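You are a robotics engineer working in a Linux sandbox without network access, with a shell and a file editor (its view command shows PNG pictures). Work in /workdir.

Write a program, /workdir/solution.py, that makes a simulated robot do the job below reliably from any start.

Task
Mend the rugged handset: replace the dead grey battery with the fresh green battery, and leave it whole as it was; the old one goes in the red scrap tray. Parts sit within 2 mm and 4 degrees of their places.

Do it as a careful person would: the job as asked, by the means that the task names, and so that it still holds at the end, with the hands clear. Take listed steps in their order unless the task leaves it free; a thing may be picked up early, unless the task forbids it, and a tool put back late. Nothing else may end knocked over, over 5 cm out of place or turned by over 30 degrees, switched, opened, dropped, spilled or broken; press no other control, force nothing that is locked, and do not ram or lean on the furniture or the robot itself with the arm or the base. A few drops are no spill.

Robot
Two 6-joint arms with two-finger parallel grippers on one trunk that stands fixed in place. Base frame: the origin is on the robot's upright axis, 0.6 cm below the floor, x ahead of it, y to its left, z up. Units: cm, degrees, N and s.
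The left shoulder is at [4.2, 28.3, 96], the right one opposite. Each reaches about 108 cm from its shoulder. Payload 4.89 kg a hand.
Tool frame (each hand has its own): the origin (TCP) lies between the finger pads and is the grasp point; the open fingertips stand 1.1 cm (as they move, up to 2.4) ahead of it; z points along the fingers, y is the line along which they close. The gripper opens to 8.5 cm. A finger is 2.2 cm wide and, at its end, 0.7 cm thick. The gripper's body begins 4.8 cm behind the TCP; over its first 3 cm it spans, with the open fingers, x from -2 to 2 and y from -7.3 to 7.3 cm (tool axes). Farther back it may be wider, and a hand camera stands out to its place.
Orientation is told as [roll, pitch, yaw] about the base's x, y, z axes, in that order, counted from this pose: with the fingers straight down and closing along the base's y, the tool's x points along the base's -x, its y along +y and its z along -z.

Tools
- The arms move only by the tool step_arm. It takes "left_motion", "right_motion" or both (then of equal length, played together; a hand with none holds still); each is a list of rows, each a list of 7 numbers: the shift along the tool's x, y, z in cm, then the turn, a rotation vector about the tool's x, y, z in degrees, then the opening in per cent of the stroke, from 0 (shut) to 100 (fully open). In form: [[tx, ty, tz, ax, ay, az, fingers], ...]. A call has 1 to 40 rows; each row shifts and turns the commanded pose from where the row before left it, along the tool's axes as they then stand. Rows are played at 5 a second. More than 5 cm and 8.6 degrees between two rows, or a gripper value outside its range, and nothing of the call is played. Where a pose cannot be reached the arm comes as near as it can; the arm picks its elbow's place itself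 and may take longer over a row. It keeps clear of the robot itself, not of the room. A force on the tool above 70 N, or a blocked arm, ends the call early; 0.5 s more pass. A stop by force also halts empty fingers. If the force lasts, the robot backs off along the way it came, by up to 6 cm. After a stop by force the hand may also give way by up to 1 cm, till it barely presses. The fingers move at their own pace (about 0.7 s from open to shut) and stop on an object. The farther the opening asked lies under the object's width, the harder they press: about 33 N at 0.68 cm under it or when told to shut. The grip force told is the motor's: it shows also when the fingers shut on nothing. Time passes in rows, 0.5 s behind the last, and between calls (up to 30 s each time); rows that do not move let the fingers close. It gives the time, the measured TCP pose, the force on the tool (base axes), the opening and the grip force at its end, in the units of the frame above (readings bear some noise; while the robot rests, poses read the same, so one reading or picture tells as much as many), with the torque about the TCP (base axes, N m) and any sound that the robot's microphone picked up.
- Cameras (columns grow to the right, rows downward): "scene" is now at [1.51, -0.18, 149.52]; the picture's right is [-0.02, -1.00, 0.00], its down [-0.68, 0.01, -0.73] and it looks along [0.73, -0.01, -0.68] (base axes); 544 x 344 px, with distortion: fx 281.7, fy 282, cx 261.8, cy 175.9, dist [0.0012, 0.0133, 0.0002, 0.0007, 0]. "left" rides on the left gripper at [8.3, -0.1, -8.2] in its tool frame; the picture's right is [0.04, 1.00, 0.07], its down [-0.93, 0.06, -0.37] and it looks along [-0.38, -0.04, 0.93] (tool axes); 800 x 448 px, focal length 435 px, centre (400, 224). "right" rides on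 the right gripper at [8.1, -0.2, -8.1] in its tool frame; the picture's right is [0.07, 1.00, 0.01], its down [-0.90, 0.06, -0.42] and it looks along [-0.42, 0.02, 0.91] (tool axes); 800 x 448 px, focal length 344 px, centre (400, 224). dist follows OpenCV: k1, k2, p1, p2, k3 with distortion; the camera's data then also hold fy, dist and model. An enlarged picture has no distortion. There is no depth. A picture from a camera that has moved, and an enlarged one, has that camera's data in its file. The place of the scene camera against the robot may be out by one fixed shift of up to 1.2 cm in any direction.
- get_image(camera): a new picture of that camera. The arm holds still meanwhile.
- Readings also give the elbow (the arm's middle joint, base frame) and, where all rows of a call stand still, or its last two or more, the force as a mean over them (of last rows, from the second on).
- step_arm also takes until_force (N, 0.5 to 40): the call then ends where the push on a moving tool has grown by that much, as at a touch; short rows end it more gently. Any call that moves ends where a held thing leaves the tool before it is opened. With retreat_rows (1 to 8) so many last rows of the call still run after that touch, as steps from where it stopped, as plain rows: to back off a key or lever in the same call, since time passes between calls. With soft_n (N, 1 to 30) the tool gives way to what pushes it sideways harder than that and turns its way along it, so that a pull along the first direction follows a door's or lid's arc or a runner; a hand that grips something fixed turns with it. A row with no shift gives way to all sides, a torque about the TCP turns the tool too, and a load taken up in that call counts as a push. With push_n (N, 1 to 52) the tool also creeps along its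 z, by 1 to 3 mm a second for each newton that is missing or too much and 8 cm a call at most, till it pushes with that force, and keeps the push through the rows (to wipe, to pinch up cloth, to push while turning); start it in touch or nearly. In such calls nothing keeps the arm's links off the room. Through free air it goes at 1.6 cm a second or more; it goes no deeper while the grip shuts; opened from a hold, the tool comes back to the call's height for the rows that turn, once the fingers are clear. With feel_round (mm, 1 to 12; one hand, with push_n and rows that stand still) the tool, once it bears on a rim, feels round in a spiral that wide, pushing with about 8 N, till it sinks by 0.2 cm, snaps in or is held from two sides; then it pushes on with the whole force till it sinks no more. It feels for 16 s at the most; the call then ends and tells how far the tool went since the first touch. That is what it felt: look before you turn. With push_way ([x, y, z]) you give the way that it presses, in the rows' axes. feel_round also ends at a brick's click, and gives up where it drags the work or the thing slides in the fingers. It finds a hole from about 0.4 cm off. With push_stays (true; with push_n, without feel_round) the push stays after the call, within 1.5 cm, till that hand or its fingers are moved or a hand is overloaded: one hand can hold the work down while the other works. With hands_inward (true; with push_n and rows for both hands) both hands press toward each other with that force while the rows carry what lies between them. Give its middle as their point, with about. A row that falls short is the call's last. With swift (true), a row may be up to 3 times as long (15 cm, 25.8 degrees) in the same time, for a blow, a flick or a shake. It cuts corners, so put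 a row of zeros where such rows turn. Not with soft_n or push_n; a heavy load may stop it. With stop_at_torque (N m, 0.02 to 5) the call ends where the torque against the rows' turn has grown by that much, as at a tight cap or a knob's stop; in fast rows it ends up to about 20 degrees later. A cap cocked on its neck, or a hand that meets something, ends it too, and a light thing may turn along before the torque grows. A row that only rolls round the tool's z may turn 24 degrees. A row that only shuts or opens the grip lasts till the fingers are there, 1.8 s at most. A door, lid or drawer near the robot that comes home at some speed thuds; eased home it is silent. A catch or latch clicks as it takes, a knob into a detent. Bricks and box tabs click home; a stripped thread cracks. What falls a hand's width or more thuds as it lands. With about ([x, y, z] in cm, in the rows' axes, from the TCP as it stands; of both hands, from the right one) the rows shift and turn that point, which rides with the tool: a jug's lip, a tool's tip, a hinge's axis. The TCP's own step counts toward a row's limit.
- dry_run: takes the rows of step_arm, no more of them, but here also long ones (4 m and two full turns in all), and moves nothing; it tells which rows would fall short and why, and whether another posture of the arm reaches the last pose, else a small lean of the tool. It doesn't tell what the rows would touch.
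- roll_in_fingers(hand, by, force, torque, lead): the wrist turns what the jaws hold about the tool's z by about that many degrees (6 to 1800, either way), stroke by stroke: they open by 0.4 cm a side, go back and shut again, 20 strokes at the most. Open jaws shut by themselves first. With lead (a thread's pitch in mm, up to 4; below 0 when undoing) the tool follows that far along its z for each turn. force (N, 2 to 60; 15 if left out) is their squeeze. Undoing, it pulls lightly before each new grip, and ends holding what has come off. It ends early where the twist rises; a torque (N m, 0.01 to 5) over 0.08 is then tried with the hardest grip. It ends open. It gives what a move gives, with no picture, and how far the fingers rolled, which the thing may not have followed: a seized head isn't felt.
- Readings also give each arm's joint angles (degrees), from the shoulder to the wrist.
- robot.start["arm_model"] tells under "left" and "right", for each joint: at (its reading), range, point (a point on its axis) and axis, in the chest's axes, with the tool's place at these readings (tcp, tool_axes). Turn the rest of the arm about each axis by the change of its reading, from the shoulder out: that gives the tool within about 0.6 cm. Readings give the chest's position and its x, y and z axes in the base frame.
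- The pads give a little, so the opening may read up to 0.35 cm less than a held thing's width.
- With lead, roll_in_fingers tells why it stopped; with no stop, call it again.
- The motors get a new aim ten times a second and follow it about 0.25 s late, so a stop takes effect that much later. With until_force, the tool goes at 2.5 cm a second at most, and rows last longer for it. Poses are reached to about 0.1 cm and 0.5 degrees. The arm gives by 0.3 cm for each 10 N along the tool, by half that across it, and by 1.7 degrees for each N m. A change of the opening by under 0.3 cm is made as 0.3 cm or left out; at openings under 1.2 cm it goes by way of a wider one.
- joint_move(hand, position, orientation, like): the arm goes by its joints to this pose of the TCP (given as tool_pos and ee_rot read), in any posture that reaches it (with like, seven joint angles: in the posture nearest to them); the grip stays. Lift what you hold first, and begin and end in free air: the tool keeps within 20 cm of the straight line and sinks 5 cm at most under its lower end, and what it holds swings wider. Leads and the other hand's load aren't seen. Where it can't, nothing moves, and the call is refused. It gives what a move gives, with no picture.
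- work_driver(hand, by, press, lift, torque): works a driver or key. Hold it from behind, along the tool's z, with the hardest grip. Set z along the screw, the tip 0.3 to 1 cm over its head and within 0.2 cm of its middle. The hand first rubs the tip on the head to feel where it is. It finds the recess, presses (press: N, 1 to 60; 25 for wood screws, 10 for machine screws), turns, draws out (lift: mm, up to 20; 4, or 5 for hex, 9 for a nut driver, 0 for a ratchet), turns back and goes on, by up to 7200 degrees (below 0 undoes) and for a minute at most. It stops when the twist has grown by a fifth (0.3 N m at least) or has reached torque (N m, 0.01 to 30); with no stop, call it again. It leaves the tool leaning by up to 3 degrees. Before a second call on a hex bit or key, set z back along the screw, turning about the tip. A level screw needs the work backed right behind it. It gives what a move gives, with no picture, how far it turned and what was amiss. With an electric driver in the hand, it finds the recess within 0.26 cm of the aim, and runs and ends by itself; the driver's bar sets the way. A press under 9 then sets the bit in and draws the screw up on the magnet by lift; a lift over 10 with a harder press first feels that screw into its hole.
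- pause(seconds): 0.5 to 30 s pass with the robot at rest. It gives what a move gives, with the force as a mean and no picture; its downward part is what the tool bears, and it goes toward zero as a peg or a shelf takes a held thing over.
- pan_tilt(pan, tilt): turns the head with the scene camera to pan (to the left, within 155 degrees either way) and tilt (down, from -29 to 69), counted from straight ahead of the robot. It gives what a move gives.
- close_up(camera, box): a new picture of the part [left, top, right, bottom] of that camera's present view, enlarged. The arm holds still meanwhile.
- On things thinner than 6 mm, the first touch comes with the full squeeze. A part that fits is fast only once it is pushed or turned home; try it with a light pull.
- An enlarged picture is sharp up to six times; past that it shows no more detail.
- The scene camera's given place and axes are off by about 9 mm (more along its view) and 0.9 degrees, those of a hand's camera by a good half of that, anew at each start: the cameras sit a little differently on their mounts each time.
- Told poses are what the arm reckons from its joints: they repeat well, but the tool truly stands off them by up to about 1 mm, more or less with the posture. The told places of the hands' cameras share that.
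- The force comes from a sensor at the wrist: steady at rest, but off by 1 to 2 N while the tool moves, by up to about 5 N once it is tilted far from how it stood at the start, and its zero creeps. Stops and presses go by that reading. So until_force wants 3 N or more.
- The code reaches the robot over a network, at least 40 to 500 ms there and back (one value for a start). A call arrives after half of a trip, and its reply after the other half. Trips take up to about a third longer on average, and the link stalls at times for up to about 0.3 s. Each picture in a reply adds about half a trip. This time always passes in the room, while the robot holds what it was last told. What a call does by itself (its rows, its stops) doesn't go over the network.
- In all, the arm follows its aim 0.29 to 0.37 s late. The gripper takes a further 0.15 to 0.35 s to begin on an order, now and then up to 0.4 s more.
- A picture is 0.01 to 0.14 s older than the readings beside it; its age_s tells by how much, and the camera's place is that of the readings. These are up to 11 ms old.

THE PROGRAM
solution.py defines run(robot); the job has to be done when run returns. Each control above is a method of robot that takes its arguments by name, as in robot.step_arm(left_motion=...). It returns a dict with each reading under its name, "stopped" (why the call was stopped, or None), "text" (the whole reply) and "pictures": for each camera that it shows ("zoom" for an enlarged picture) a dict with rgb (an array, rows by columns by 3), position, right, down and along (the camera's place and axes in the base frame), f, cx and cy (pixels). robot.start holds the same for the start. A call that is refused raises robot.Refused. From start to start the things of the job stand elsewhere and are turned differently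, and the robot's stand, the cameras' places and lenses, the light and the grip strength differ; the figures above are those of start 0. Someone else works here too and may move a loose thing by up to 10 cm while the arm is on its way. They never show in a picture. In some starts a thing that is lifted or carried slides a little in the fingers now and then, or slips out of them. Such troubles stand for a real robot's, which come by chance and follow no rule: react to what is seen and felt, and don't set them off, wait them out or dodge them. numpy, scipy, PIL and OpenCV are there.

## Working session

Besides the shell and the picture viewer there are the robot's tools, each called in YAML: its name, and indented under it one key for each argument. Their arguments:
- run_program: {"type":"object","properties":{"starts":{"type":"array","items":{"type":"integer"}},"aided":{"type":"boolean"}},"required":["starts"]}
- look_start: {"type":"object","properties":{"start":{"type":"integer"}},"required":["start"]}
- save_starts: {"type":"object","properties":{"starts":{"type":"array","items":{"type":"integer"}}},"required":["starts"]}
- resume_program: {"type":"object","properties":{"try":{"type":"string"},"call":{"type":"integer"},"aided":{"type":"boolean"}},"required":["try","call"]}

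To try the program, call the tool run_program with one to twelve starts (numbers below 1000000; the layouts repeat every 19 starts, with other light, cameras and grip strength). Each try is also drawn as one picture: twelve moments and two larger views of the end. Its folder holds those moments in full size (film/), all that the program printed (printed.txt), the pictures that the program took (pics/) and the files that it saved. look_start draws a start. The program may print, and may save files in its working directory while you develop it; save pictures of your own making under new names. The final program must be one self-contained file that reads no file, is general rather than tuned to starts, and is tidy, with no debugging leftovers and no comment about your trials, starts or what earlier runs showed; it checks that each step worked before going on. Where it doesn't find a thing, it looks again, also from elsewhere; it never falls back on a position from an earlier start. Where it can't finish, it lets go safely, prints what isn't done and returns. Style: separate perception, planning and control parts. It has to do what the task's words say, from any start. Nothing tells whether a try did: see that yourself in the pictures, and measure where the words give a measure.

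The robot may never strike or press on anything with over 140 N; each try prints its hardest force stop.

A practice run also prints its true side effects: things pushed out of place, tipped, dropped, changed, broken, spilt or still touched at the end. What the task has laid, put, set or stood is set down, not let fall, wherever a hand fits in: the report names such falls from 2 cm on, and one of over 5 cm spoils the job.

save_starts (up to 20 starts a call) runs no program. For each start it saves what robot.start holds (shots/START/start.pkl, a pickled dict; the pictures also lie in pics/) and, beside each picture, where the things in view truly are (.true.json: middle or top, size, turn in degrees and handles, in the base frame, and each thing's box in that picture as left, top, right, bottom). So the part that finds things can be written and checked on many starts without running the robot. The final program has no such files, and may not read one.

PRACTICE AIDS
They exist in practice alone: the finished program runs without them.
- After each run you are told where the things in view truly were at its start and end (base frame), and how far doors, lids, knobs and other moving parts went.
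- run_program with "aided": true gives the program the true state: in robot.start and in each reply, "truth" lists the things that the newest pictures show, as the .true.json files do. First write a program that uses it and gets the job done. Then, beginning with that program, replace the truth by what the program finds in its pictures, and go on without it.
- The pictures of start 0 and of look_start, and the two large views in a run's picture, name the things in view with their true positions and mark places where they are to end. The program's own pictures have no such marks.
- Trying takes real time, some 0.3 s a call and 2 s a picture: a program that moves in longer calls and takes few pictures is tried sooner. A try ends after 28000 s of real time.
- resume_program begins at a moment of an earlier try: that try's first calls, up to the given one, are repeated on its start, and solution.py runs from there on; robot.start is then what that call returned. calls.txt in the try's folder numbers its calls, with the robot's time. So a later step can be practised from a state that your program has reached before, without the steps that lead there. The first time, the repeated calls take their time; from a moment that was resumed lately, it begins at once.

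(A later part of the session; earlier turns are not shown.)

run_program:
  starts: [508,512,513,514,515,516,517,518,519,520,521,522]

```text
start 508: the program ran to its end; ended at 199 s after 118 calls; force stops 0; side effects: none; picture: runs/046_start508/film.png
truly, at the start (base frame, cm): fresh green battery middle [67.8, 11.6, 74.8], turned -93.0 degrees; yellow battery cover middle [61.7, -1.4, 78.2], turned -146.0 degrees; cell tray top [45.9, -11.1, 74.7], turned -139.0 degrees; red scrap tray middle [45.9, -11.1, 75.6], turned -139.0 degrees; leaflet middle [78.3, -23.1, 88.6], turned -150.0 degrees
truly, at the end (base frame, cm): fresh green battery middle [62.7, -0.8, 78.0], turned -146.0 degrees; yellow battery cover middle [61.7, -1.4, 78.2], turned -146.0 degrees; dead grey battery middle [45.8, -11.1, 75.2], turned -139.0 degrees; cell tray top [45.9, -11.1, 74.7], turned -139.0 degrees
Done: the handset is whole with the fresh battery, and the dead one is in the tray.

start 512: the program ran to its end; ended at 248 s after 119 calls; force stops 0; side effects: none; picture: runs/046_start512/film.png
truly, at the start (base frame, cm): fresh green battery middle [59.0, 7.8, 74.5], turned 83.0 degrees; yellow battery cover middle [73.2, 9.8, 78.0], turned -93.0 degrees; cell tray top [70.4, -8.7, 74.4], turned -91.0 degrees; red scrap tray middle [70.4, -8.7, 75.2], turned -91.0 degrees; blue lead middle [66.5, 44.9, 74.2]
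truly, at the end (base frame, cm): fresh green battery middle [73.3, 11.0, 77.9], turned -93.0 degrees; yellow battery cover middle [73.2, 9.8, 78.0], turned -93.0 degrees; dead grey battery middle [70.3, -8.7, 74.9], turned -91.0 degrees; cell tray top [70.4, -8.7, 74.4], turned -91.0 degrees
Done: the handset is whole with the fresh battery, and the dead one is in the tray.

start 513: the program ran to its end; ended at 232 s after 121 calls; force stops 0; side effects: none; picture: runs/046_start513/film.png
truly, at the start (base frame, cm): fresh green battery middle [71.6, 4.0, 75.0], turned 88.0 degrees; yellow battery cover middle [84.3, 9.4, 78.1], turned -76.0 degrees; cell tray top [86.3, -7.8, 75.0], turned -82.0 degrees; blue lead middle [68.1, 40.2, 74.8]; blue plug middle [76.4, 46.3, 75.3], turned -87.0 degrees; blue plug middle [81.6, 43.5, 75.2], turned -60.0 degrees; white lead middle [68.2, 55.5, 74.8]; red scrap tray middle [86.3, -7.8, 75.9], turned -82.0 degrees; white plug middle [78.8, 54.2, 75.1], turned -82.0 degrees
truly, at the end (base frame, cm): fresh green battery middle [84.1, 10.5, 78.0], turned -76.0 degrees; yellow battery cover middle [84.3, 9.4, 78.1], turned -76.0 degrees; dead grey battery middle [86.4, -7.9, 75.4], turned -82.0 degrees; cell tray top [86.3, -7.8, 75.0], turned -82.0 degrees
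Done: the handset is whole with the fresh battery, and the dead one is in the tray.

start 514: the program ran to its end; ended at 197 s after 119 calls; force stops 0; side effects: none; picture: runs/046_start514/film.png
truly, at the start (base frame, cm): fresh green battery middle [40.3, 14.3, 74.5], turned -176.0 degrees; yellow battery cover middle [56.1, 9.5, 77.8], turned -77.0 degrees; cell tray top [59.7, -8.2, 74.4], turned -88.0 degrees; leaflet middle [75.8, 21.1, 87.0], turned -81.0 degrees; red scrap tray middle [59.7, -8.2, 75.3], turned -88.0 degrees; blue plug middle [54.4, 45.8, 74.7], turned -81.0 degrees; blue plug middle [54.0, 47.5, 74.7], turned -60.0 degrees; blue lead middle [42.5, 47.4, 74.2]; white plug middle [48.4, 59.3, 74.5], turned -97.0 degrees; white plug middle [51.6, 64.0, 74.5], turned -68.0 degrees
truly, at the end (base frame, cm): fresh green battery middle [55.9, 10.6, 77.7], turned -77.0 degrees; yellow battery cover middle [56.1, 9.5, 77.8], turned -77.0 degrees; dead grey battery middle [59.6, -8.2, 74.9], turned -88.0 degrees; cell tray top [59.7, -8.2, 74.4], turned -88.0 degrees
Done: the handset is whole with the fresh battery, and the dead one is in the tray.

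start 515: the program ran to its end; ended at 197 s after 118 calls; force stops 0; side effects: none; picture: runs/046_start515/film.png
truly, at the start (base frame, cm): fresh green battery middle [44.9, 18.3, 75.0], turned -116.0 degrees; yellow battery cover middle [41.9, -4.0, 78.5], turned -90.0 degrees; cell tray top [38.4, -24.4, 74.9], turned -84.0 degrees; leaflet middle [66.6, -6.3, 87.1], turned -83.0 degrees; red scrap tray middle [38.4, -24.4, 75.8], turned -84.0 degrees; blue plug middle [43.0, 31.3, 75.1], turned -110.0 degrees; blue plug middle [49.3, 40.8, 75.1], turned -51.0 degrees; blue lead middle [35.1, 34.9, 74.7]; white plug middle [42.3, 44.0, 75.0], turned -158.0 degrees; white plug middle [48.2, 51.1, 75.0], turned -93.0 degrees
truly, at the end (base frame, cm): fresh green battery middle [41.8, -2.7, 78.3], turned -90.0 degrees; yellow battery cover middle [41.9, -4.0, 78.5], turned -90.0 degrees; dead grey battery middle [38.3, -24.4, 75.4], turned -84.0 degrees; cell tray top [38.4, -24.4, 74.9], turned -84.0 degrees
Done: the handset is whole with the fresh battery, and the dead one is in the tray.

start 516: the program ran to its end; ended at 260 s after 123 calls; force stops 0; side effects: none; picture: runs/046_start516/film.png
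truly, at the start (base frame, cm): fresh green battery middle [89.5, 9.2, 74.2], turned 26.0 degrees; yellow battery cover middle [73.1, -0.3, 77.7], turned -148.0 degrees; cell tray top [56.0, -9.5, 74.1], turned -162.0 degrees; red scrap tray middle [56.0, -9.5, 75.0], turned -162.0 degrees; leaflet middle [88.0, -24.5, 87.2], turned -151.0 degrees
truly, at the end (base frame, cm): fresh green battery middle [74.2, 0.4, 77.6], turned -148.0 degrees; yellow battery cover middle [73.1, -0.3, 77.7], turned -148.0 degrees; dead grey battery middle [55.8, -9.3, 74.6], turned -162.0 degrees; cell tray top [56.0, -9.5, 74.1], turned -162.0 degrees
Done: the handset is whole with the fresh battery, and the dead one is in the tray.

start 517: the program ran to its end; ended at 190 s after 119 calls; force stops 0; side effects: none; picture: runs/046_start517/film.png
truly, at the start (base frame, cm): fresh green battery middle [51.6, -1.1, 75.1], turned 29.0 degrees; yellow battery cover middle [42.4, 5.1, 78.4], turned -89.0 degrees; cell tray top [40.4, -16.4, 75.0], turned -93.0 degrees; leaflet middle [70.6, 10.7, 88.5], turned -95.0 degrees; red scrap tray middle [40.4, -16.4, 75.9], turned -93.0 degrees; blue plug middle [52.5, 37.4, 75.3], turned -122.0 degrees; blue plug middle [43.7, 44.7, 75.3], turned -88.0 degrees; blue lead middle [37.4, 39.3, 74.9]
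truly, at the end (base frame, cm): fresh green battery middle [42.4, 6.3, 78.3], turned -90.0 degrees; yellow battery cover middle [42.4, 5.1, 78.4], turned -89.0 degrees; dead grey battery middle [40.4, -16.4, 75.5], turned -94.0 degrees; cell tray top [40.4, -16.4, 75.0], turned -93.0 degrees
Done: the handset is whole with the fresh battery, and the dead one is in the tray.

start 518: the program ran to its end; ended at 235 s after 120 calls; force stops 0; side effects: none; picture: runs/046_start518/film.png
truly, at the start (base frame, cm): fresh green battery middle [63.5, 18.7, 74.8], turned 125.0 degrees; yellow battery cover middle [64.8, 1.8, 78.3], turned -104.0 degrees; cell tray top [56.5, -17.8, 74.7], turned -93.0 degrees; red scrap tray middle [56.5, -17.8, 75.5], turned -93.0 degrees; blue plug middle [75.5, 36.0, 74.9], turned -98.0 degrees; blue lead middle [70.6, 43.5, 74.6]
truly, at the end (base frame, cm): fresh green battery middle [65.1, 3.0, 78.2], turned -104.0 degrees; yellow battery cover middle [64.8, 1.8, 78.3], turned -104.0 degrees; dead grey battery middle [56.5, -17.9, 75.2], turned -93.0 degrees; cell tray top [56.5, -17.8, 74.7], turned -93.0 degrees
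Done: the handset is whole with the fresh battery, and the dead one is in the tray.

start 519: the program ran to its end; ended at 256 s after 142 calls; force stops 0; side effects: none; picture: runs/046_start519/film.png
truly, at the start (base frame, cm): fresh green battery middle [67.9, 17.8, 73.6], turned 15.0 degrees; yellow battery cover middle [64.2, 1.5, 77.0], turned -84.0 degrees; cell tray top [66.1, -17.3, 73.5], turned -70.0 degrees; blue lead middle [56.0, 40.3, 73.5]; blue plug middle [64.2, 37.7, 73.8], turned -148.0 degrees; white lead middle [51.5, 45.2, 73.4]; blue plug middle [68.7, 40.5, 73.8], turned -101.0 degrees; white plug middle [63.1, 47.0, 73.6], turned -99.0 degrees; red scrap tray middle [66.1, -17.3, 74.4], turned -70.0 degrees; white plug middle [57.9, 53.4, 73.6], turned -57.0 degrees; leaflet middle [86.5, 9.1, 85.5], turned -75.0 degrees
truly, at the end (base frame, cm): fresh green battery middle [64.1, 2.8, 76.9], turned -84.0 degrees; yellow battery cover middle [64.2, 1.5, 77.0], turned -84.0 degrees; dead grey battery middle [66.2, -17.3, 74.0], turned -70.0 degrees; cell tray top [66.1, -17.3, 73.5], turned -70.0 degrees
Done: the handset is whole with the fresh battery, and the dead one is in the tray.

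start 520: the program ran to its end; ended at 213 s after 118 calls; force stops 0; side effects: none; picture: runs/046_start520/film.png
truly, at the start (base frame, cm): fresh green battery middle [36.0, -17.3, 75.2], turned 87.0 degrees; yellow battery cover middle [44.5, -7.2, 78.5], turned -89.0 degrees; cell tray top [40.8, -26.6, 75.1], turned -79.0 degrees; leaflet middle [68.5, -4.3, 87.5], turned -77.0 degrees; blue plug middle [54.2, 26.9, 75.4], turned -123.0 degrees; blue plug middle [54.5, 31.5, 75.4], turned -106.0 degrees; red scrap tray middle [40.8, -26.6, 76.0], turned -79.0 degrees; blue lead middle [42.5, 31.9, 74.9]
truly, at the end (base frame, cm): fresh green battery middle [44.6, -6.0, 78.4], turned -88.0 degrees; yellow battery cover middle [44.5, -7.2, 78.5], turned -89.0 degrees; dead grey battery middle [40.7, -26.6, 75.6], turned -79.0 degrees; cell tray top [40.8, -26.6, 75.1], turned -79.0 degrees
Done: the handset is whole with the fresh battery, and the dead one is in the tray.

start 521: the program ran to its end; ended at 210 s after 118 calls; force stops 0; side effects: none; picture: runs/046_start521/film.png
truly, at the start (base frame, cm): fresh green battery middle [33.1, 14.3, 75.3], turned -74.0 degrees; yellow battery cover middle [49.3, 7.4, 78.6], turned -80.0 degrees; cell tray top [49.9, -14.4, 75.2], turned -91.0 degrees; leaflet middle [71.0, 7.5, 87.2], turned -97.0 degrees; red scrap tray middle [49.9, -14.4, 76.1], turned -91.0 degrees; blue plug middle [54.1, 44.2, 75.5], turned -51.0 degrees; blue plug middle [46.6, 48.6, 75.5], turned -133.0 degrees; blue lead middle [40.4, 41.9, 75.0]; white plug middle [45.3, 57.6, 75.3], turned -85.0 degrees
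truly, at the end (base frame, cm): fresh green battery middle [49.1, 8.6, 78.4], turned -80.0 degrees; yellow battery cover middle [49.3, 7.4, 78.6], turned -80.0 degrees; dead grey battery middle [49.9, -14.5, 75.7], turned -91.0 degrees; cell tray top [49.9, -14.4, 75.2], turned -91.0 degrees
Done: the handset is whole with the fresh battery, and the dead one is in the tray.

start 522: the program ran to its end; ended at 224 s after 144 calls; force stops 0; side effects: none; picture: runs/046_start522/film.png
truly, at the start (base frame, cm): fresh green battery middle [46.0, 15.9, 75.4], turned 161.0 degrees; yellow battery cover middle [56.2, -10.3, 78.7], turned -97.0 degrees; cell tray top [53.6, -29.3, 75.3], turned -78.0 degrees; red scrap tray middle [53.6, -29.3, 76.2], turned -78.0 degrees; blue lead middle [54.5, 23.5, 75.2]; blue plug middle [66.7, 24.5, 75.6], turned -97.0 degrees; blue plug middle [66.1, 26.0, 75.6], turned -98.0 degrees; leaflet middle [76.8, -7.9, 88.1], turned -90.0 degrees; white lead middle [61.9, 34.1, 75.2]; white plug middle [72.5, 34.7, 75.5], turned -64.0 degrees
truly, at the end (base frame, cm): fresh green battery middle [56.3, -9.1, 78.5], turned -97.0 degrees; yellow battery cover middle [56.2, -10.3, 78.7], turned -97.0 degrees; dead grey battery middle [53.6, -29.2, 75.8], turned -78.0 degrees; cell tray top [53.6, -29.3, 75.3], turned -78.0 degrees
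Done: the handset is whole with the fresh battery, and the dead one is in the tray.
```

```bash
cd /workdir && grep -H -v '^Done' runs/046_*/printed.txt
```

```text
(no output)
```

View /workdir/runs/046_start519/film.png

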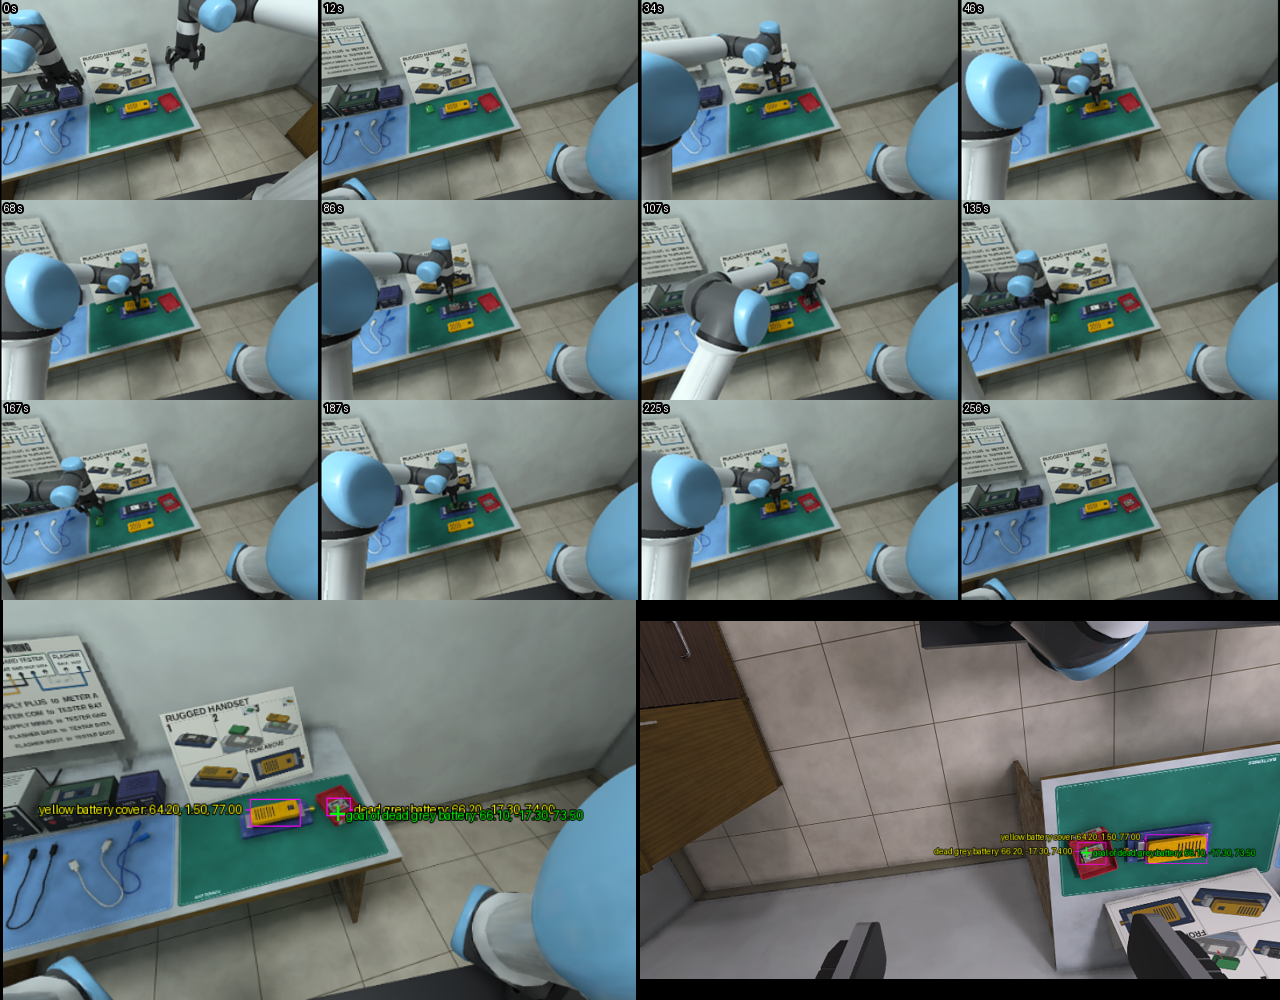

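run_program:
  starts: [523,524,525,526,527,528,529,530,531,532,533,534]

```text
start 523: the program ran to its end; ended at 196 s after 118 calls; force stops 0; side effects: none; picture: runs/047_start523/film.png
truly, at the start (base frame, cm): fresh green battery middle [53.5, 26.1, 74.4], turned -59.0 degrees; yellow battery cover middle [58.3, -4.3, 77.6], turned -86.0 degrees; cell tray top [58.5, -25.3, 74.3], turned -71.0 degrees; blue plug middle [59.8, 28.2, 74.6], turned -116.0 degrees; blue plug middle [61.7, 36.6, 74.6], turned -86.0 degrees; red scrap tray middle [58.5, -25.3, 75.2], turned -71.0 degrees; leaflet middle [79.4, 3.1, 88.3], turned -84.0 degrees; white plug middle [61.6, 38.8, 74.5], turned -100.0 degrees; blue lead middle [48.8, 33.6, 74.2]; white lead middle [49.6, 40.1, 74.2]; white plug middle [55.2, 49.5, 74.5], turned -24.0 degrees
truly, at the end (base frame, cm): fresh green battery middle [58.2, -3.2, 77.5], turned -86.0 degrees; yellow battery cover middle [58.3, -4.3, 77.6], turned -86.0 degrees; dead grey battery middle [58.6, -25.4, 74.8], turned -72.0 degrees; cell tray top [58.5, -25.3, 74.3], turned -71.0 degrees
Done: the handset is whole with the fresh battery, and the dead one is in the tray.

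start 524: the program ran to its end; ended at 194 s after 119 calls; force stops 0; side effects: none; picture: runs/047_start524/film.png
truly, at the start (base frame, cm): fresh green battery middle [76.3, 6.2, 75.4], turned 94.0 degrees; yellow battery cover middle [62.2, 6.0, 78.9], turned -131.0 degrees; cell tray top [49.6, -6.2, 75.3], turned -137.0 degrees; red scrap tray middle [49.6, -6.2, 76.2], turned -137.0 degrees; blue lead middle [77.2, 37.4, 75.1]; blue plug middle [85.4, 28.4, 75.6], turned -95.0 degrees; leaflet middle [88.1, -8.4, 89.0], turned -129.0 degrees; blue plug middle [87.5, 35.0, 75.6], turned 178.0 degrees
truly, at the end (base frame, cm): fresh green battery middle [63.1, 7.0, 78.8], turned -131.0 degrees; yellow battery cover middle [62.2, 6.0, 78.9], turned -131.0 degrees; dead grey battery middle [49.5, -6.3, 75.8], turned -136.0 degrees; cell tray top [49.6, -6.2, 75.3], turned -137.0 degrees
Done: the handset is whole with the fresh battery, and the dead one is in the tray.

start 525: the program ran to its end; ended at 235 s after 133 calls; force stops 0; side effects: none; picture: runs/047_start525/film.png
truly, at the start (base frame, cm): fresh green battery middle [51.1, 16.2, 74.8], turned -17.0 degrees; yellow battery cover middle [65.2, 3.4, 78.1], turned -75.0 degrees; cell tray top [66.4, -17.8, 74.7], turned -81.0 degrees; blue plug middle [58.9, 34.8, 75.0], turned -30.0 degrees; blue plug middle [60.9, 41.9, 75.0], turned -88.0 degrees; red scrap tray middle [66.4, -17.8, 75.6], turned -81.0 degrees; white plug middle [61.8, 50.8, 74.8], turned -31.0 degrees; leaflet middle [86.9, 16.0, 87.2], turned -84.0 degrees; blue lead middle [49.6, 33.6, 74.5]; white lead middle [49.9, 47.8, 74.5]; white plug middle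 [55.6, 55.2, 74.8], turned -86.0 degrees
truly, at the end (base frame, cm): fresh green battery middle [64.9, 4.6, 78.0], turned -76.0 degrees; yellow battery cover middle [65.2, 3.4, 78.1], turned -75.0 degrees; dead grey battery middle [66.5, -17.8, 75.2], turned -82.0 degrees; cell tray top [66.4, -17.8, 74.7], turned -81.0 degrees
Done: the handset is whole with the fresh battery, and the dead one is in the tray.

start 526: the program ran to its end; ended at 217 s after 119 calls; force stops 0; side effects: none; picture: runs/047_start526/film.png
truly, at the start (base frame, cm): fresh green battery middle [64.5, -11.4, 74.2], turned 63.0 degrees; yellow battery cover middle [57.5, -4.0, 77.5], turned -100.0 degrees; cell tray top [50.7, -23.4, 74.1], turned -110.0 degrees; blue lead middle [61.8, 29.7, 73.9]; blue plug middle [70.9, 28.5, 74.3], turned -42.0 degrees; red scrap tray middle [50.7, -23.4, 74.9], turned -110.0 degrees; leaflet middle [80.9, -7.6, 87.0], turned -99.0 degrees; blue plug middle [75.5, 35.4, 74.3], turned -80.0 degrees; white plug middle [71.7, 41.5, 74.2], turned -100.0 degrees; white lead middle [61.3, 45.7, 73.9]
truly, at the end (base frame, cm): fresh green battery middle [57.7, -2.8, 77.3], turned -100.0 degrees; yellow battery cover middle [57.5, -4.0, 77.5], turned -100.0 degrees; dead grey battery middle [50.7, -23.5, 74.5], turned -111.0 degrees; cell tray top [50.7, -23.4, 74.1], turned -110.0 degrees
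Done: the handset is whole with the fresh battery, and the dead one is in the tray.

start 527: the program ran to its end; ended at 179 s after 118 calls; force stops 0; side effects: none; picture: runs/047_start527/film.png
truly, at the start (base frame, cm): fresh green battery middle [67.8, 11.6, 74.8], turned -93.0 degrees; yellow battery cover middle [61.7, -1.4, 78.2], turned -146.0 degrees; cell tray top [45.9, -11.1, 74.7], turned -139.0 degrees; red scrap tray middle [45.9, -11.1, 75.6], turned -139.0 degrees; leaflet middle [78.3, -23.1, 88.6], turned -150.0 degrees
truly, at the end (base frame, cm): fresh green battery middle [62.8, -0.7, 78.0], turned -146.0 degrees; yellow battery cover middle [61.7, -1.4, 78.2], turned -146.0 degrees; dead grey battery middle [45.9, -11.0, 75.2], turned -138.0 degrees; cell tray top [45.9, -11.1, 74.7], turned -139.0 degrees
Done: the handset is whole with the fresh battery, and the dead one is in the tray.

start 528: the program ran to its end; ended at 212 s after 118 calls; force stops 0; side effects: none; picture: runs/047_start528/film.png
truly, at the start (base frame, cm): fresh green battery middle [52.5, 6.0, 73.7], turned 70.0 degrees; yellow battery cover middle [45.0, -11.6, 77.3], turned -95.0 degrees; cell tray top [40.2, -29.3, 73.6], turned -101.0 degrees; blue plug middle [57.0, 24.4, 73.9], turned -142.0 degrees; blue lead middle [46.8, 26.0, 73.4]; blue plug middle [58.6, 31.0, 73.9], turned -64.0 degrees; white plug middle [49.4, 34.4, 73.7], turned -116.0 degrees; leaflet middle [68.7, -17.1, 86.8], turned -90.0 degrees; red scrap tray middle [40.2, -29.3, 74.5], turned -101.0 degrees; white plug middle [53.8, 41.4, 73.7], turned -97.0 degrees; white lead middle [42.1, 42.0, 73.4]
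truly, at the end (base frame, cm): fresh green battery middle [45.1, -10.3, 77.1], turned -95.0 degrees; yellow battery cover middle [45.0, -11.6, 77.3], turned -95.0 degrees; dead grey battery middle [40.1, -29.3, 74.1], turned -102.0 degrees; cell tray top [40.2, -29.3, 73.6], turned -101.0 degrees
Done: the handset is whole with the fresh battery, and the dead one is in the tray.

start 529: the program ran to its end; ended at 185 s after 117 calls; force stops 0; side effects: none; picture: runs/047_start529/film.png
truly, at the start (base frame, cm): fresh green battery middle [48.8, 39.2, 73.5], turned -55.0 degrees; yellow battery cover middle [51.2, 19.2, 76.7], turned -79.0 degrees; cell tray top [54.4, -1.4, 73.4], turned -68.0 degrees; red scrap tray middle [54.4, -1.4, 74.3], turned -68.0 degrees; blue plug middle [52.2, 54.1, 73.7], turned -77.0 degrees; blue lead middle [41.6, 55.3, 73.2]; blue plug middle [55.2, 56.5, 73.7], turned -104.0 degrees; leaflet middle [74.0, 24.9, 87.1], turned -94.0 degrees; white plug middle [43.8, 63.7, 73.5], turned -107.0 degrees; white lead middle [35.5, 70.1, 73.2]; white plug middle [48.1, 75.2, 73.5], turned -87.0 degrees
truly, at the end (base frame, cm): fresh green battery middle [51.0, 20.3, 76.6], turned -79.0 degrees; yellow battery cover middle [51.2, 19.2, 76.7], turned -79.0 degrees; dead grey battery middle [54.5, -1.5, 73.9], turned -68.0 degrees; cell tray top [54.4, -1.4, 73.4], turned -68.0 degrees
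Done: the handset is whole with the fresh battery, and the dead one is in the tray.

start 530: the program ran to its end; ended at 300 s after 148 calls; force stops 0; side effects: none; picture: runs/047_start530/film.png
truly, at the start (base frame, cm): fresh green battery middle [71.6, 19.6, 75.0], turned -171.0 degrees; yellow battery cover middle [57.3, -4.1, 78.6], turned -129.0 degrees; cell tray top [42.4, -17.8, 74.9], turned -117.0 degrees; red scrap tray middle [42.4, -17.8, 75.7], turned -117.0 degrees; blue lead middle [75.4, 28.3, 74.7]; leaflet middle [81.8, -14.1, 87.4], turned -130.0 degrees; blue plug middle [83.5, 25.4, 75.1], turned -152.0 degrees
truly, at the end (base frame, cm): fresh green battery middle [58.1, -3.1, 78.5], turned -129.0 degrees; yellow battery cover middle [57.3, -4.1, 78.6], turned -129.0 degrees; dead grey battery middle [42.3, -17.9, 75.4], turned -117.0 degrees; cell tray top [42.4, -17.8, 74.9], turned -117.0 degrees
Setback: stopped in row 7 (left hand): the held thing left the tool; the commanded pose is now the measured one
Done: the handset is whole with the fresh battery, and the dead one is in the tray.

start 531: the program ran to its end; ended at 215 s after 133 calls; force stops 0; side effects: none; picture: runs/047_start531/film.png
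truly, at the start (base frame, cm): fresh green battery middle [59.0, 7.8, 74.5], turned 83.0 degrees; yellow battery cover middle [73.2, 9.8, 78.0], turned -93.0 degrees; cell tray top [70.4, -8.7, 74.4], turned -91.0 degrees; red scrap tray middle [70.4, -8.7, 75.2], turned -91.0 degrees; blue lead middle [66.5, 44.9, 74.2]; blue plug middle [79.1, 45.0, 74.6], turned -63.0 degrees; blue plug middle [75.5, 51.7, 74.6], turned -35.0 degrees; leaflet middle [96.1, 5.4, 87.8], turned -112.0 degrees
truly, at the end (base frame, cm): fresh green battery middle [73.3, 11.0, 77.9], turned -93.0 degrees; yellow battery cover middle [73.2, 9.8, 78.0], turned -93.0 degrees; dead grey battery middle [70.3, -8.7, 74.9], turned -91.0 degrees; cell tray top [70.4, -8.7, 74.4], turned -91.0 degrees
Done: the handset is whole with the fresh battery, and the dead one is in the tray.

start 532: the program ran to its end; ended at 243 s after 119 calls; force stops 0; side effects: none; picture: runs/047_start532/film.png
truly, at the start (base frame, cm): fresh green battery middle [71.6, 4.0, 75.0], turned 88.0 degrees; yellow battery cover middle [84.3, 9.4, 78.1], turned -76.0 degrees; cell tray top [86.3, -7.8, 75.0], turned -82.0 degrees; blue lead middle [68.1, 40.2, 74.8]; blue plug middle [76.4, 46.3, 75.3], turned -87.0 degrees; blue plug middle [81.6, 43.5, 75.2], turned -60.0 degrees; white lead middle [68.2, 55.5, 74.8]; white plug middle [78.8, 54.2, 75.1], turned -82.0 degrees; leaflet middle [99.9, 18.1, 87.0], turned -80.0 degrees
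truly, at the end (base frame, cm): fresh green battery middle [84.1, 10.4, 78.0], turned -76.0 degrees; yellow battery cover middle [84.3, 9.4, 78.1], turned -76.0 degrees; dead grey battery middle [86.4, -7.7, 75.4], turned -83.0 degrees; cell tray top [86.3, -7.8, 75.0], turned -82.0 degrees
Done: the handset is whole with the fresh battery, and the dead one is in the tray.

start 533: the program ran to its end; ended at 221 s after 123 calls; force stops 0; side effects: none; picture: runs/047_start533/film.png
truly, at the start (base frame, cm): fresh green battery middle [40.3, 14.3, 74.5], turned -176.0 degrees; yellow battery cover middle [56.1, 9.5, 77.8], turned -77.0 degrees; cell tray top [59.7, -8.2, 74.4], turned -88.0 degrees; red scrap tray middle [59.7, -8.2, 75.3], turned -88.0 degrees; blue plug middle [54.4, 45.8, 74.7], turned -80.0 degrees; blue plug middle [53.9, 47.6, 74.7], turned -60.0 degrees; leaflet middle [75.8, 21.2, 87.0], turned -81.0 degrees; white plug middle [48.4, 59.3, 74.5], turned -97.0 degrees; white plug middle [51.6, 64.0, 74.5], turned -68.0 degrees; blue lead middle [42.5, 47.4, 74.2]; white lead middle [39.5, 60.4, 74.2]
truly, at the end (base frame, cm): fresh green battery middle [55.9, 10.6, 77.7], turned -77.0 degrees; yellow battery cover middle [56.1, 9.5, 77.8], turned -77.0 degrees; dead grey battery middle [59.7, -8.1, 74.9], turned -88.0 degrees; cell tray top [59.7, -8.2, 74.4], turned -88.0 degrees
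Done: the handset is whole with the fresh battery, and the dead one is in the tray.

start 534: the program ran to its end; ended at 193 s after 122 calls; force stops 0; side effects: none; picture: runs/047_start534/film.png
truly, at the start (base frame, cm): fresh green battery middle [44.9, 18.3, 75.0], turned -116.0 degrees; yellow battery cover middle [41.9, -4.0, 78.5], turned -90.0 degrees; cell tray top [38.4, -24.4, 74.9], turned -84.0 degrees; leaflet middle [66.6, -6.3, 87.1], turned -83.0 degrees; red scrap tray middle [38.4, -24.4, 75.8], turned -84.0 degrees; blue plug middle [43.0, 31.3, 75.1], turned -110.0 degrees; blue plug middle [49.3, 40.8, 75.1], turned -51.0 degrees; blue lead middle [35.1, 34.9, 74.7]; white plug middle [42.3, 44.0, 75.0], turned -158.0 degrees
truly, at the end (base frame, cm): fresh green battery middle [41.9, -2.7, 78.3], turned -90.0 degrees; yellow battery cover middle [41.9, -4.0, 78.5], turned -89.0 degrees; dead grey battery middle [38.4, -24.5, 75.4], turned -85.0 degrees; cell tray top [38.4, -24.4, 74.9], turned -84.0 degrees
Done: the handset is whole with the fresh battery, and the dead one is in the tray.
```

View /workdir/runs/047_start530/film.png

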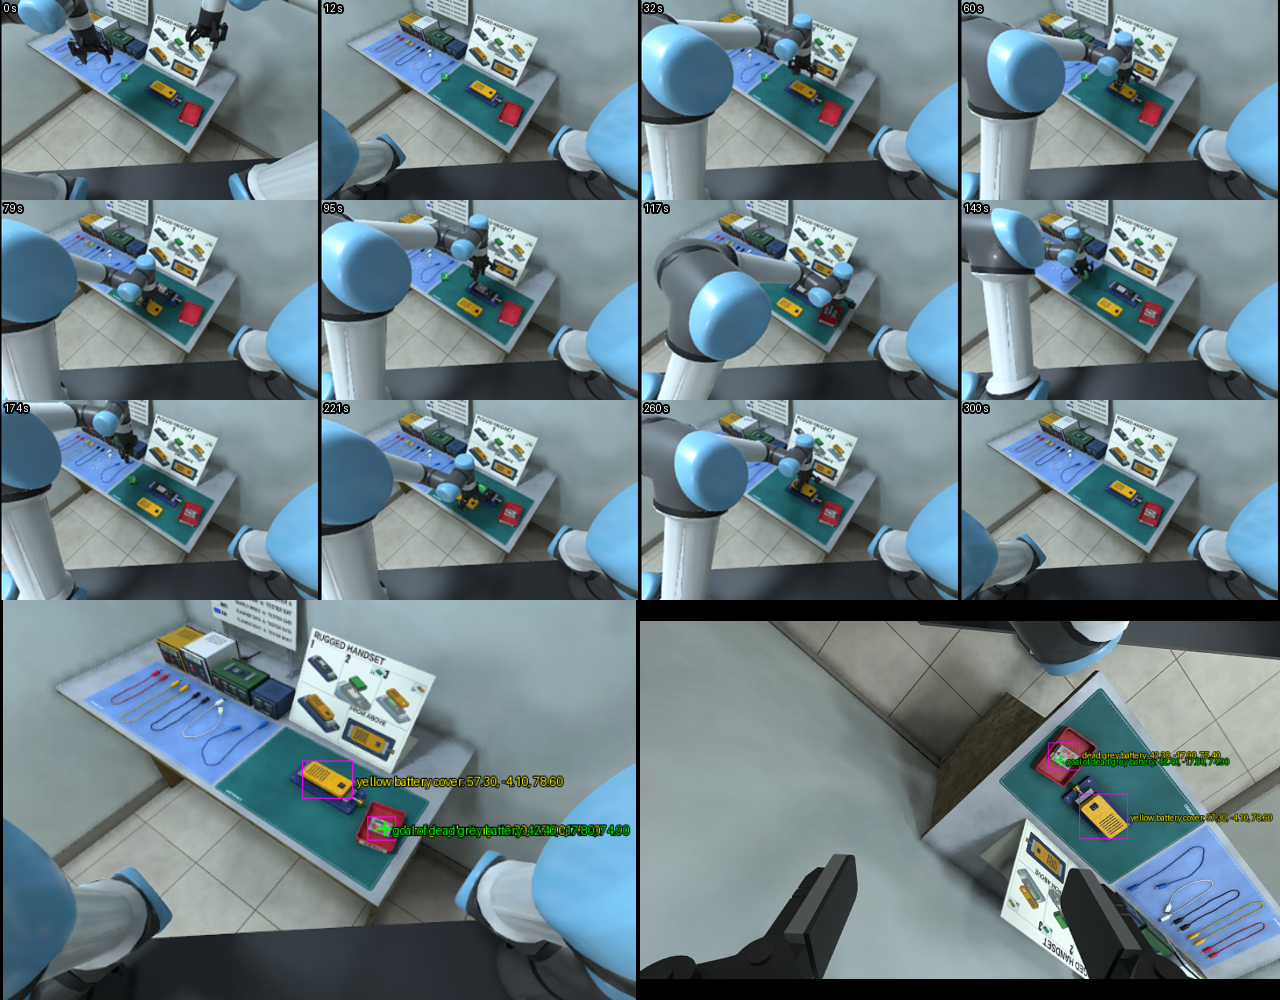

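run_program:
  starts: [6143,18950,27311,93022,140777,265004,333118,478261,590435,712909,845672,999003]

```text
start 6143: the program ran to its end; ended at 245 s after 132 calls; force stops 0; side effects: none; picture: runs/048_start6143/film.png
truly, at the start (base frame, cm): fresh green battery middle [67.9, 17.8, 73.6], turned 15.0 degrees; yellow battery cover middle [64.2, 1.5, 77.0], turned -84.0 degrees; cell tray top [66.1, -17.3, 73.5], turned -70.0 degrees; blue plug middle [64.2, 37.7, 73.8], turned -148.0 degrees; blue plug middle [68.7, 40.5, 73.8], turned -101.0 degrees; blue lead middle [55.9, 40.3, 73.5]; white plug middle [63.1, 47.0, 73.6], turned -99.0 degrees; red scrap tray middle [66.1, -17.3, 74.4], turned -70.0 degrees; white lead middle [51.5, 45.2, 73.4]; white plug middle [57.9, 53.4, 73.6], turned -57.0 degrees; leaflet middle [86.5, 9.1, 85.5], turned -75.0 degrees
truly, at the end (base frame, cm): fresh green battery middle [64.1, 2.7, 76.9], turned -84.0 degrees; yellow battery cover middle [64.2, 1.5, 77.0], turned -84.0 degrees; dead grey battery middle [66.1, -17.2, 74.0], turned -71.0 degrees; cell tray top [66.1, -17.3, 73.5], turned -70.0 degrees
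Done: the handset is whole with the fresh battery, and the dead one is in the tray.

start 18950: the program ran to its end; ended at 199 s after 118 calls; force stops 0; side effects: none; picture: runs/048_start18950/film.png
truly, at the start (base frame, cm): fresh green battery middle [36.0, -17.4, 75.2], turned 87.0 degrees; yellow battery cover middle [44.5, -7.2, 78.5], turned -89.0 degrees; cell tray top [40.8, -26.6, 75.1], turned -79.0 degrees; leaflet middle [68.5, -4.3, 87.5], turned -77.0 degrees; blue plug middle [54.3, 26.9, 75.4], turned -123.0 degrees
truly, at the end (base frame, cm): fresh green battery middle [44.5, -6.0, 78.5], turned -89.0 degrees; yellow battery cover middle [44.5, -7.2, 78.5], turned -89.0 degrees; dead grey battery middle [40.6, -26.7, 75.6], turned -79.0 degrees; cell tray top [40.8, -26.6, 75.1], turned -79.0 degrees
Done: the handset is whole with the fresh battery, and the dead one is in the tray.

start 27311: the program ran to its end; ended at 189 s after 118 calls; force stops 0; side effects: none; picture: runs/048_start27311/film.png
truly, at the start (base frame, cm): fresh green battery middle [33.1, 14.3, 75.3], turned -74.0 degrees; yellow battery cover middle [49.3, 7.4, 78.6], turned -80.0 degrees; cell tray top [49.9, -14.4, 75.2], turned -91.0 degrees; red scrap tray middle [49.9, -14.4, 76.1], turned -91.0 degrees; leaflet middle [71.0, 7.5, 87.2], turned -97.0 degrees; blue plug middle [54.1, 44.2, 75.5], turned -51.0 degrees; blue plug middle [46.6, 48.6, 75.5], turned -133.0 degrees; blue lead middle [40.4, 41.9, 75.0]
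truly, at the end (base frame, cm): fresh green battery middle [49.2, 8.6, 78.4], turned -80.0 degrees; yellow battery cover middle [49.3, 7.4, 78.6], turned -80.0 degrees; dead grey battery middle [49.9, -14.4, 75.7], turned -92.0 degrees; cell tray top [49.9, -14.4, 75.2], turned -91.0 degrees
Done: the handset is whole with the fresh battery, and the dead one is in the tray.

start 93022: the program ran to its end; ended at 276 s after 156 calls; force stops 0; side effects: none; picture: runs/048_start93022/film.png
truly, at the start (base frame, cm): fresh green battery middle [71.6, 19.6, 75.0], turned -171.0 degrees; yellow battery cover middle [57.3, -4.1, 78.6], turned -129.0 degrees; cell tray top [42.4, -17.8, 74.9], turned -117.0 degrees; blue lead middle [75.4, 28.3, 74.7]; blue plug middle [83.5, 25.4, 75.1], turned -152.0 degrees; white lead middle [86.4, 36.9, 74.7]; blue plug middle [84.9, 16.1, 75.1], turned -137.0 degrees; red scrap tray middle [42.4, -17.8, 75.7], turned -117.0 degrees; white plug middle [93.0, 31.5, 75.0], turned -84.0 degrees; leaflet middle [81.8, -14.1, 87.4], turned -130.0 degrees; white plug middle [97.6, 32.4, 75.0], turned -135.0 degrees
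truly, at the end (base frame, cm): fresh green battery middle [58.1, -3.0, 78.5], turned -129.0 degrees; yellow battery cover middle [57.3, -4.1, 78.6], turned -129.0 degrees; dead grey battery middle [42.3, -18.0, 75.4], turned -118.0 degrees; cell tray top [42.4, -17.8, 74.9], turned -117.0 degrees
Setback: stopped in row 5 (left hand): the held thing left the tool; the commanded pose is now the measured one
Setback: stopped in row 7 (left hand): the held thing left the tool; the commanded pose is now the measured one
Done: the handset is whole with the fresh battery, and the dead one is in the tray.

start 140777: the program ran to its end; ended at 273 s after 148 calls; force stops 0; side effects: none; picture: runs/048_start140777/film.png
truly, at the start (base frame, cm): fresh green battery middle [67.9, 17.8, 73.6], turned 15.0 degrees; yellow battery cover middle [64.2, 1.5, 77.0], turned -84.0 degrees; cell tray top [66.1, -17.3, 73.5], turned -70.0 degrees; blue plug middle [64.2, 37.7, 73.8], turned -148.0 degrees; blue plug middle [68.7, 40.5, 73.8], turned -101.0 degrees; leaflet middle [86.5, 9.1, 85.5], turned -75.0 degrees; blue lead middle [56.0, 40.3, 73.5]; white plug middle [63.1, 47.0, 73.6], turned -99.0 degrees; red scrap tray middle [66.1, -17.3, 74.4], turned -70.0 degrees; white lead middle [51.5, 45.2, 73.4]; white plug middle [57.9, 53.4, 73.6], turned -57.0 degrees
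truly, at the end (base frame, cm): fresh green battery middle [64.1, 2.8, 76.9], turned -84.0 degrees; yellow battery cover middle [64.2, 1.5, 77.0], turned -84.0 degrees; dead grey battery middle [66.1, -17.3, 74.0], turned -71.0 degrees; cell tray top [66.1, -17.3, 73.5], turned -70.0 degrees
Setback: stopped in row 6 (left hand): the held thing left the tool; the commanded pose is now the measured one
Done: the handset is whole with the fresh battery, and the dead one is in the tray.

start 265004: the program ran to its end; ended at 276 s after 139 calls; force stops 0; side effects: none; picture: runs/048_start265004/film.png
truly, at the start (base frame, cm): fresh green battery middle [76.3, 6.2, 75.4], turned 94.0 degrees; yellow battery cover middle [62.2, 6.0, 78.9], turned -131.0 degrees; cell tray top [49.6, -6.2, 75.3], turned -137.0 degrees; red scrap tray middle [49.6, -6.2, 76.2], turned -137.0 degrees; blue lead middle [77.2, 37.4, 75.1]; blue plug middle [85.4, 28.4, 75.6], turned -95.0 degrees; blue plug middle [87.5, 35.0, 75.6], turned 178.0 degrees; leaflet middle [88.1, -8.4, 89.0], turned -129.0 degrees; white lead middle [90.7, 43.8, 75.1]; white plug middle [96.3, 43.3, 75.4], turned -148.0 degrees
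truly, at the end (base frame, cm): fresh green battery middle [63.1, 6.9, 78.8], turned -131.0 degrees; yellow battery cover middle [62.2, 6.0, 78.9], turned -131.0 degrees; dead grey battery middle [49.5, -6.3, 75.8], turned -137.0 degrees; cell tray top [49.6, -6.2, 75.3], turned -137.0 degrees
Setback: stopped in row 5 (left hand): the held thing left the tool; the commanded pose is now the measured one
Done: the handset is whole with the fresh battery, and the dead one is in the tray.

start 333118: the program ran to its end; ended at 183 s after 118 calls; force stops 0; side effects: none; picture: runs/048_start333118/film.png
truly, at the start (base frame, cm): fresh green battery middle [53.5, 26.1, 74.4], turned -59.0 degrees; yellow battery cover middle [58.3, -4.3, 77.6], turned -86.0 degrees; cell tray top [58.5, -25.3, 74.3], turned -71.0 degrees; blue plug middle [59.8, 28.2, 74.6], turned -116.0 degrees; red scrap tray middle [58.5, -25.3, 75.2], turned -71.0 degrees; blue lead middle [48.8, 33.6, 74.2]; blue plug middle [61.7, 36.6, 74.6], turned -86.0 degrees; white plug middle [61.6, 38.8, 74.5], turned -100.0 degrees; white lead middle [49.6, 40.1, 74.2]; leaflet middle [79.4, 3.1, 88.3], turned -84.0 degrees; white plug middle [55.2, 49.5, 74.5], turned -24.0 degrees
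truly, at the end (base frame, cm): fresh green battery middle [58.2, -3.2, 77.5], turned -86.0 degrees; yellow battery cover middle [58.3, -4.3, 77.6], turned -86.0 degrees; dead grey battery middle [58.6, -25.3, 74.8], turned -72.0 degrees; cell tray top [58.5, -25.3, 74.3], turned -71.0 degrees
Done: the handset is whole with the fresh battery, and the dead one is in the tray.

start 478261: the program ran to its end; ended at 190 s after 121 calls; force stops 0; side effects: none; picture: runs/048_start478261/film.png
truly, at the start (base frame, cm): fresh green battery middle [51.1, 16.2, 74.8], turned -17.0 degrees; yellow battery cover middle [65.2, 3.4, 78.1], turned -75.0 degrees; cell tray top [66.4, -17.8, 74.7], turned -81.0 degrees; red scrap tray middle [66.4, -17.8, 75.6], turned -81.0 degrees; blue plug middle [60.9, 41.9, 75.0], turned -88.0 degrees; blue plug middle [58.9, 34.8, 75.0], turned -30.0 degrees; white plug middle [61.8, 50.8, 74.8], turned -31.0 degrees; blue lead middle [49.6, 33.6, 74.5]; leaflet middle [86.9, 16.0, 87.2], turned -84.0 degrees; white lead middle [49.9, 47.8, 74.5]; white plug middle [55.6, 55.2, 74.8], turned -86.0 degrees
truly, at the end (base frame, cm): fresh green battery middle [64.9, 4.5, 78.0], turned -75.0 degrees; yellow battery cover middle [65.2, 3.4, 78.1], turned -75.0 degrees; dead grey battery middle [66.4, -18.0, 75.2], turned -81.0 degrees; cell tray top [66.4, -17.8, 74.7], turned -81.0 degrees
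Done: the handset is whole with the fresh battery, and the dead one is in the tray.

start 590435: the program ran to its end; ended at 287 s after 145 calls; force stops 0; side effects: none; picture: runs/048_start590435/film.png
truly, at the start (base frame, cm): fresh green battery middle [53.5, 26.1, 74.4], turned -59.0 degrees; yellow battery cover middle [58.3, -4.3, 77.6], turned -86.0 degrees; cell tray top [58.5, -25.3, 74.3], turned -71.0 degrees; red scrap tray middle [58.5, -25.3, 75.2], turned -71.0 degrees; blue plug middle [59.8, 28.2, 74.6], turned -116.0 degrees; blue lead middle [48.8, 33.6, 74.2]; leaflet middle [79.4, 3.1, 88.3], turned -84.0 degrees; blue plug middle [61.7, 36.6, 74.6], turned -86.0 degrees; white plug middle [61.6, 38.8, 74.5], turned -100.0 degrees; white lead middle [49.6, 40.1, 74.2]; white plug middle [55.2, 49.5, 74.5], turned -24.0 degrees
truly, at the end (base frame, cm): fresh green battery middle [58.2, -3.2, 77.5], turned -86.0 degrees; yellow battery cover middle [58.3, -4.3, 77.6], turned -86.0 degrees; dead grey battery middle [58.6, -25.4, 74.8], turned -72.0 degrees; cell tray top [58.5, -25.3, 74.3], turned -71.0 degrees
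Setback: stopped in row 9 (right hand): the held thing left the tool; the commanded pose is now the measured one
Setback: the fingers did not get down beside the dead battery
Done: the handset is whole with the fresh battery, and the dead one is in the tray.

start 712909: the program ran to its end; ended at 195 s after 119 calls; force stops 0; side effects: none; picture: runs/048_start712909/film.png
truly, at the start (base frame, cm): fresh green battery middle [53.5, 26.1, 74.4], turned -59.0 degrees; yellow battery cover middle [58.3, -4.3, 77.6], turned -86.0 degrees; cell tray top [58.5, -25.3, 74.3], turned -71.0 degrees; red scrap tray middle [58.5, -25.3, 75.2], turned -71.0 degrees; blue plug middle [59.8, 28.2, 74.6], turned -116.0 degrees; blue lead middle [48.8, 33.6, 74.2]; blue plug middle [61.7, 36.6, 74.6], turned -86.0 degrees; white plug middle [61.6, 38.8, 74.5], turned -100.0 degrees; white lead middle [49.6, 40.1, 74.2]; white plug middle [55.2, 49.5, 74.5], turned -24.0 degrees; leaflet middle [79.4, 3.1, 88.3], turned -84.0 degrees
truly, at the end (base frame, cm): fresh green battery middle [58.2, -3.2, 77.5], turned -86.0 degrees; yellow battery cover middle [58.3, -4.3, 77.6], turned -86.0 degrees; dead grey battery middle [58.6, -25.4, 74.8], turned -71.0 degrees; cell tray top [58.5, -25.3, 74.3], turned -71.0 degrees
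Done: the handset is whole with the fresh battery, and the dead one is in the tray.

start 845672: the program ran to its end; ended at 228 s after 130 calls; force stops 0; side effects: none; picture: runs/048_start845672/film.png
truly, at the start (base frame, cm): fresh green battery middle [40.3, 14.3, 74.5], turned -176.0 degrees; yellow battery cover middle [56.1, 9.5, 77.8], turned -77.0 degrees; cell tray top [59.7, -8.2, 74.4], turned -88.0 degrees; red scrap tray middle [59.7, -8.2, 75.3], turned -88.0 degrees; blue plug middle [54.4, 45.8, 74.7], turned -81.0 degrees; blue plug middle [54.0, 47.5, 74.7], turned -60.0 degrees; blue lead middle [42.5, 47.4, 74.2]; leaflet middle [75.8, 21.1, 87.0], turned -81.0 degrees; white plug middle [48.4, 59.3, 74.5], turned -97.0 degrees; white lead middle [39.5, 60.4, 74.2]; white plug middle [51.6, 64.0, 74.5], turned -68.0 degrees
truly, at the end (base frame, cm): fresh green battery middle [55.9, 10.6, 77.6], turned -78.0 degrees; yellow battery cover middle [56.1, 9.5, 77.8], turned -77.0 degrees; dead grey battery middle [59.6, -8.3, 74.9], turned -88.0 degrees; cell tray top [59.7, -8.2, 74.4], turned -88.0 degrees
Done: the handset is whole with the fresh battery, and the dead one is in the tray.

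start 999003: the program ran to its end; ended at 205 s after 119 calls; force stops 0; side effects: none; picture: runs/048_start999003/film.png
truly, at the start (base frame, cm): fresh green battery middle [44.9, 18.3, 75.0], turned -116.0 degrees; yellow battery cover middle [41.9, -4.0, 78.5], turned -90.0 degrees; cell tray top [38.4, -24.4, 74.9], turned -84.0 degrees; red scrap tray middle [38.4, -24.4, 75.8], turned -84.0 degrees; leaflet middle [66.6, -6.3, 87.1], turned -83.0 degrees; blue plug middle [43.0, 31.3, 75.1], turned -110.0 degrees; blue plug middle [49.3, 40.8, 75.1], turned -51.0 degrees
truly, at the end (base frame, cm): fresh green battery middle [41.9, -2.7, 78.3], turned -90.0 degrees; yellow battery cover middle [41.9, -4.0, 78.5], turned -90.0 degrees; dead grey battery middle [38.4, -24.4, 75.4], turned -84.0 degrees; cell tray top [38.4, -24.4, 74.9], turned -84.0 degrees
Done: the handset is whole with the fresh battery, and the dead one is in the tray.
```

```bash
cd /workdir && cmp solution.py tmp/final_v10.py && echo same-as-tested; sed -n 1,32p solution.py; grep -n -i -E "open\(|pickle|truth|debug|imwrite|\btrial|earlier run|start [0-9]" solution.py; grep -n "print(" solution.py | cut -c1-130; for s in 047_start530 048_start93022 048_start140777 048_start265004 048_start590435; do echo == $s; grep -n -i -B1 "left the tool" runs/$s/calls.txt | cut -c1-170; done; tail -3 runs/048_start93022/calls.txt | cut -c1-200
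```

```text
same-as-tested
"""Replace the battery of a rugged handset that is clamped in a vice.

The cover is pulled off and laid on the mat, the dead battery is set down in the
scrap tray, the fresh one is laid in the bay, and the cover is snapped on again.

Lengths are in cm, angles in degrees and forces in N. A pose is a 4 x 4 matrix, in
the base frame unless its name says otherwise. A part's frame lies in its middle,
with x toward its window or contacts and z out of its printed face.
"""
from collections import namedtuple
from contextlib import suppress
from functools import partial
from itertools import product

import cv2
import numpy as np
from numpy.lib.stride_tricks import sliding_window_view
from scipy.ndimage import gaussian_filter1d, maximum_filter1d
from scipy.spatial.transform import Rotation


class Setback(Exception):
    """A step went wrong in a way that a new look and a new try may mend."""


class Stuck(Exception):
    """The job cannot be finished."""


# ======================================================================================
# Geometry
# ======================================================================================
586:        state = solve(lambda trial: np.concatenate(errors(trial)), state, weight, reach / 4,
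356:def shows_print(view, pose):
360:def match_print(view, part, plane, radius, count=1):
362:    if not shows_print(view, plane):
552:    face = pose @ shift(z=part.height * (shows_print(view, pose) - 0.5))
558:            and (plain or shows_print(view, pose)))
620:        matches = [match for plane in planes for match in match_print(view, part, plane, radius, 2)]
642:            yield from (pose for _, pose in match_print(view, part, plane, 20))
932:        (score, pose), = match_print(overview, self.fresh, on_mat, 42)
1537:                print(f"Setback: {setback}")
1649:            print(f"The hand did not get all the way back: {setback}")
1656:        print("Done: the handset is whole with the fresh battery, and the dead one is in the tray.")
1659:        print(f"Stopped: {reason}. Not done: {undone}.")
== 047_start530
== 048_start93022
== 048_start140777
== 048_start265004
== 048_start590435
154 268.0 s get_image
155 271.0 s step_arm
156 276.2 s step_arm
```

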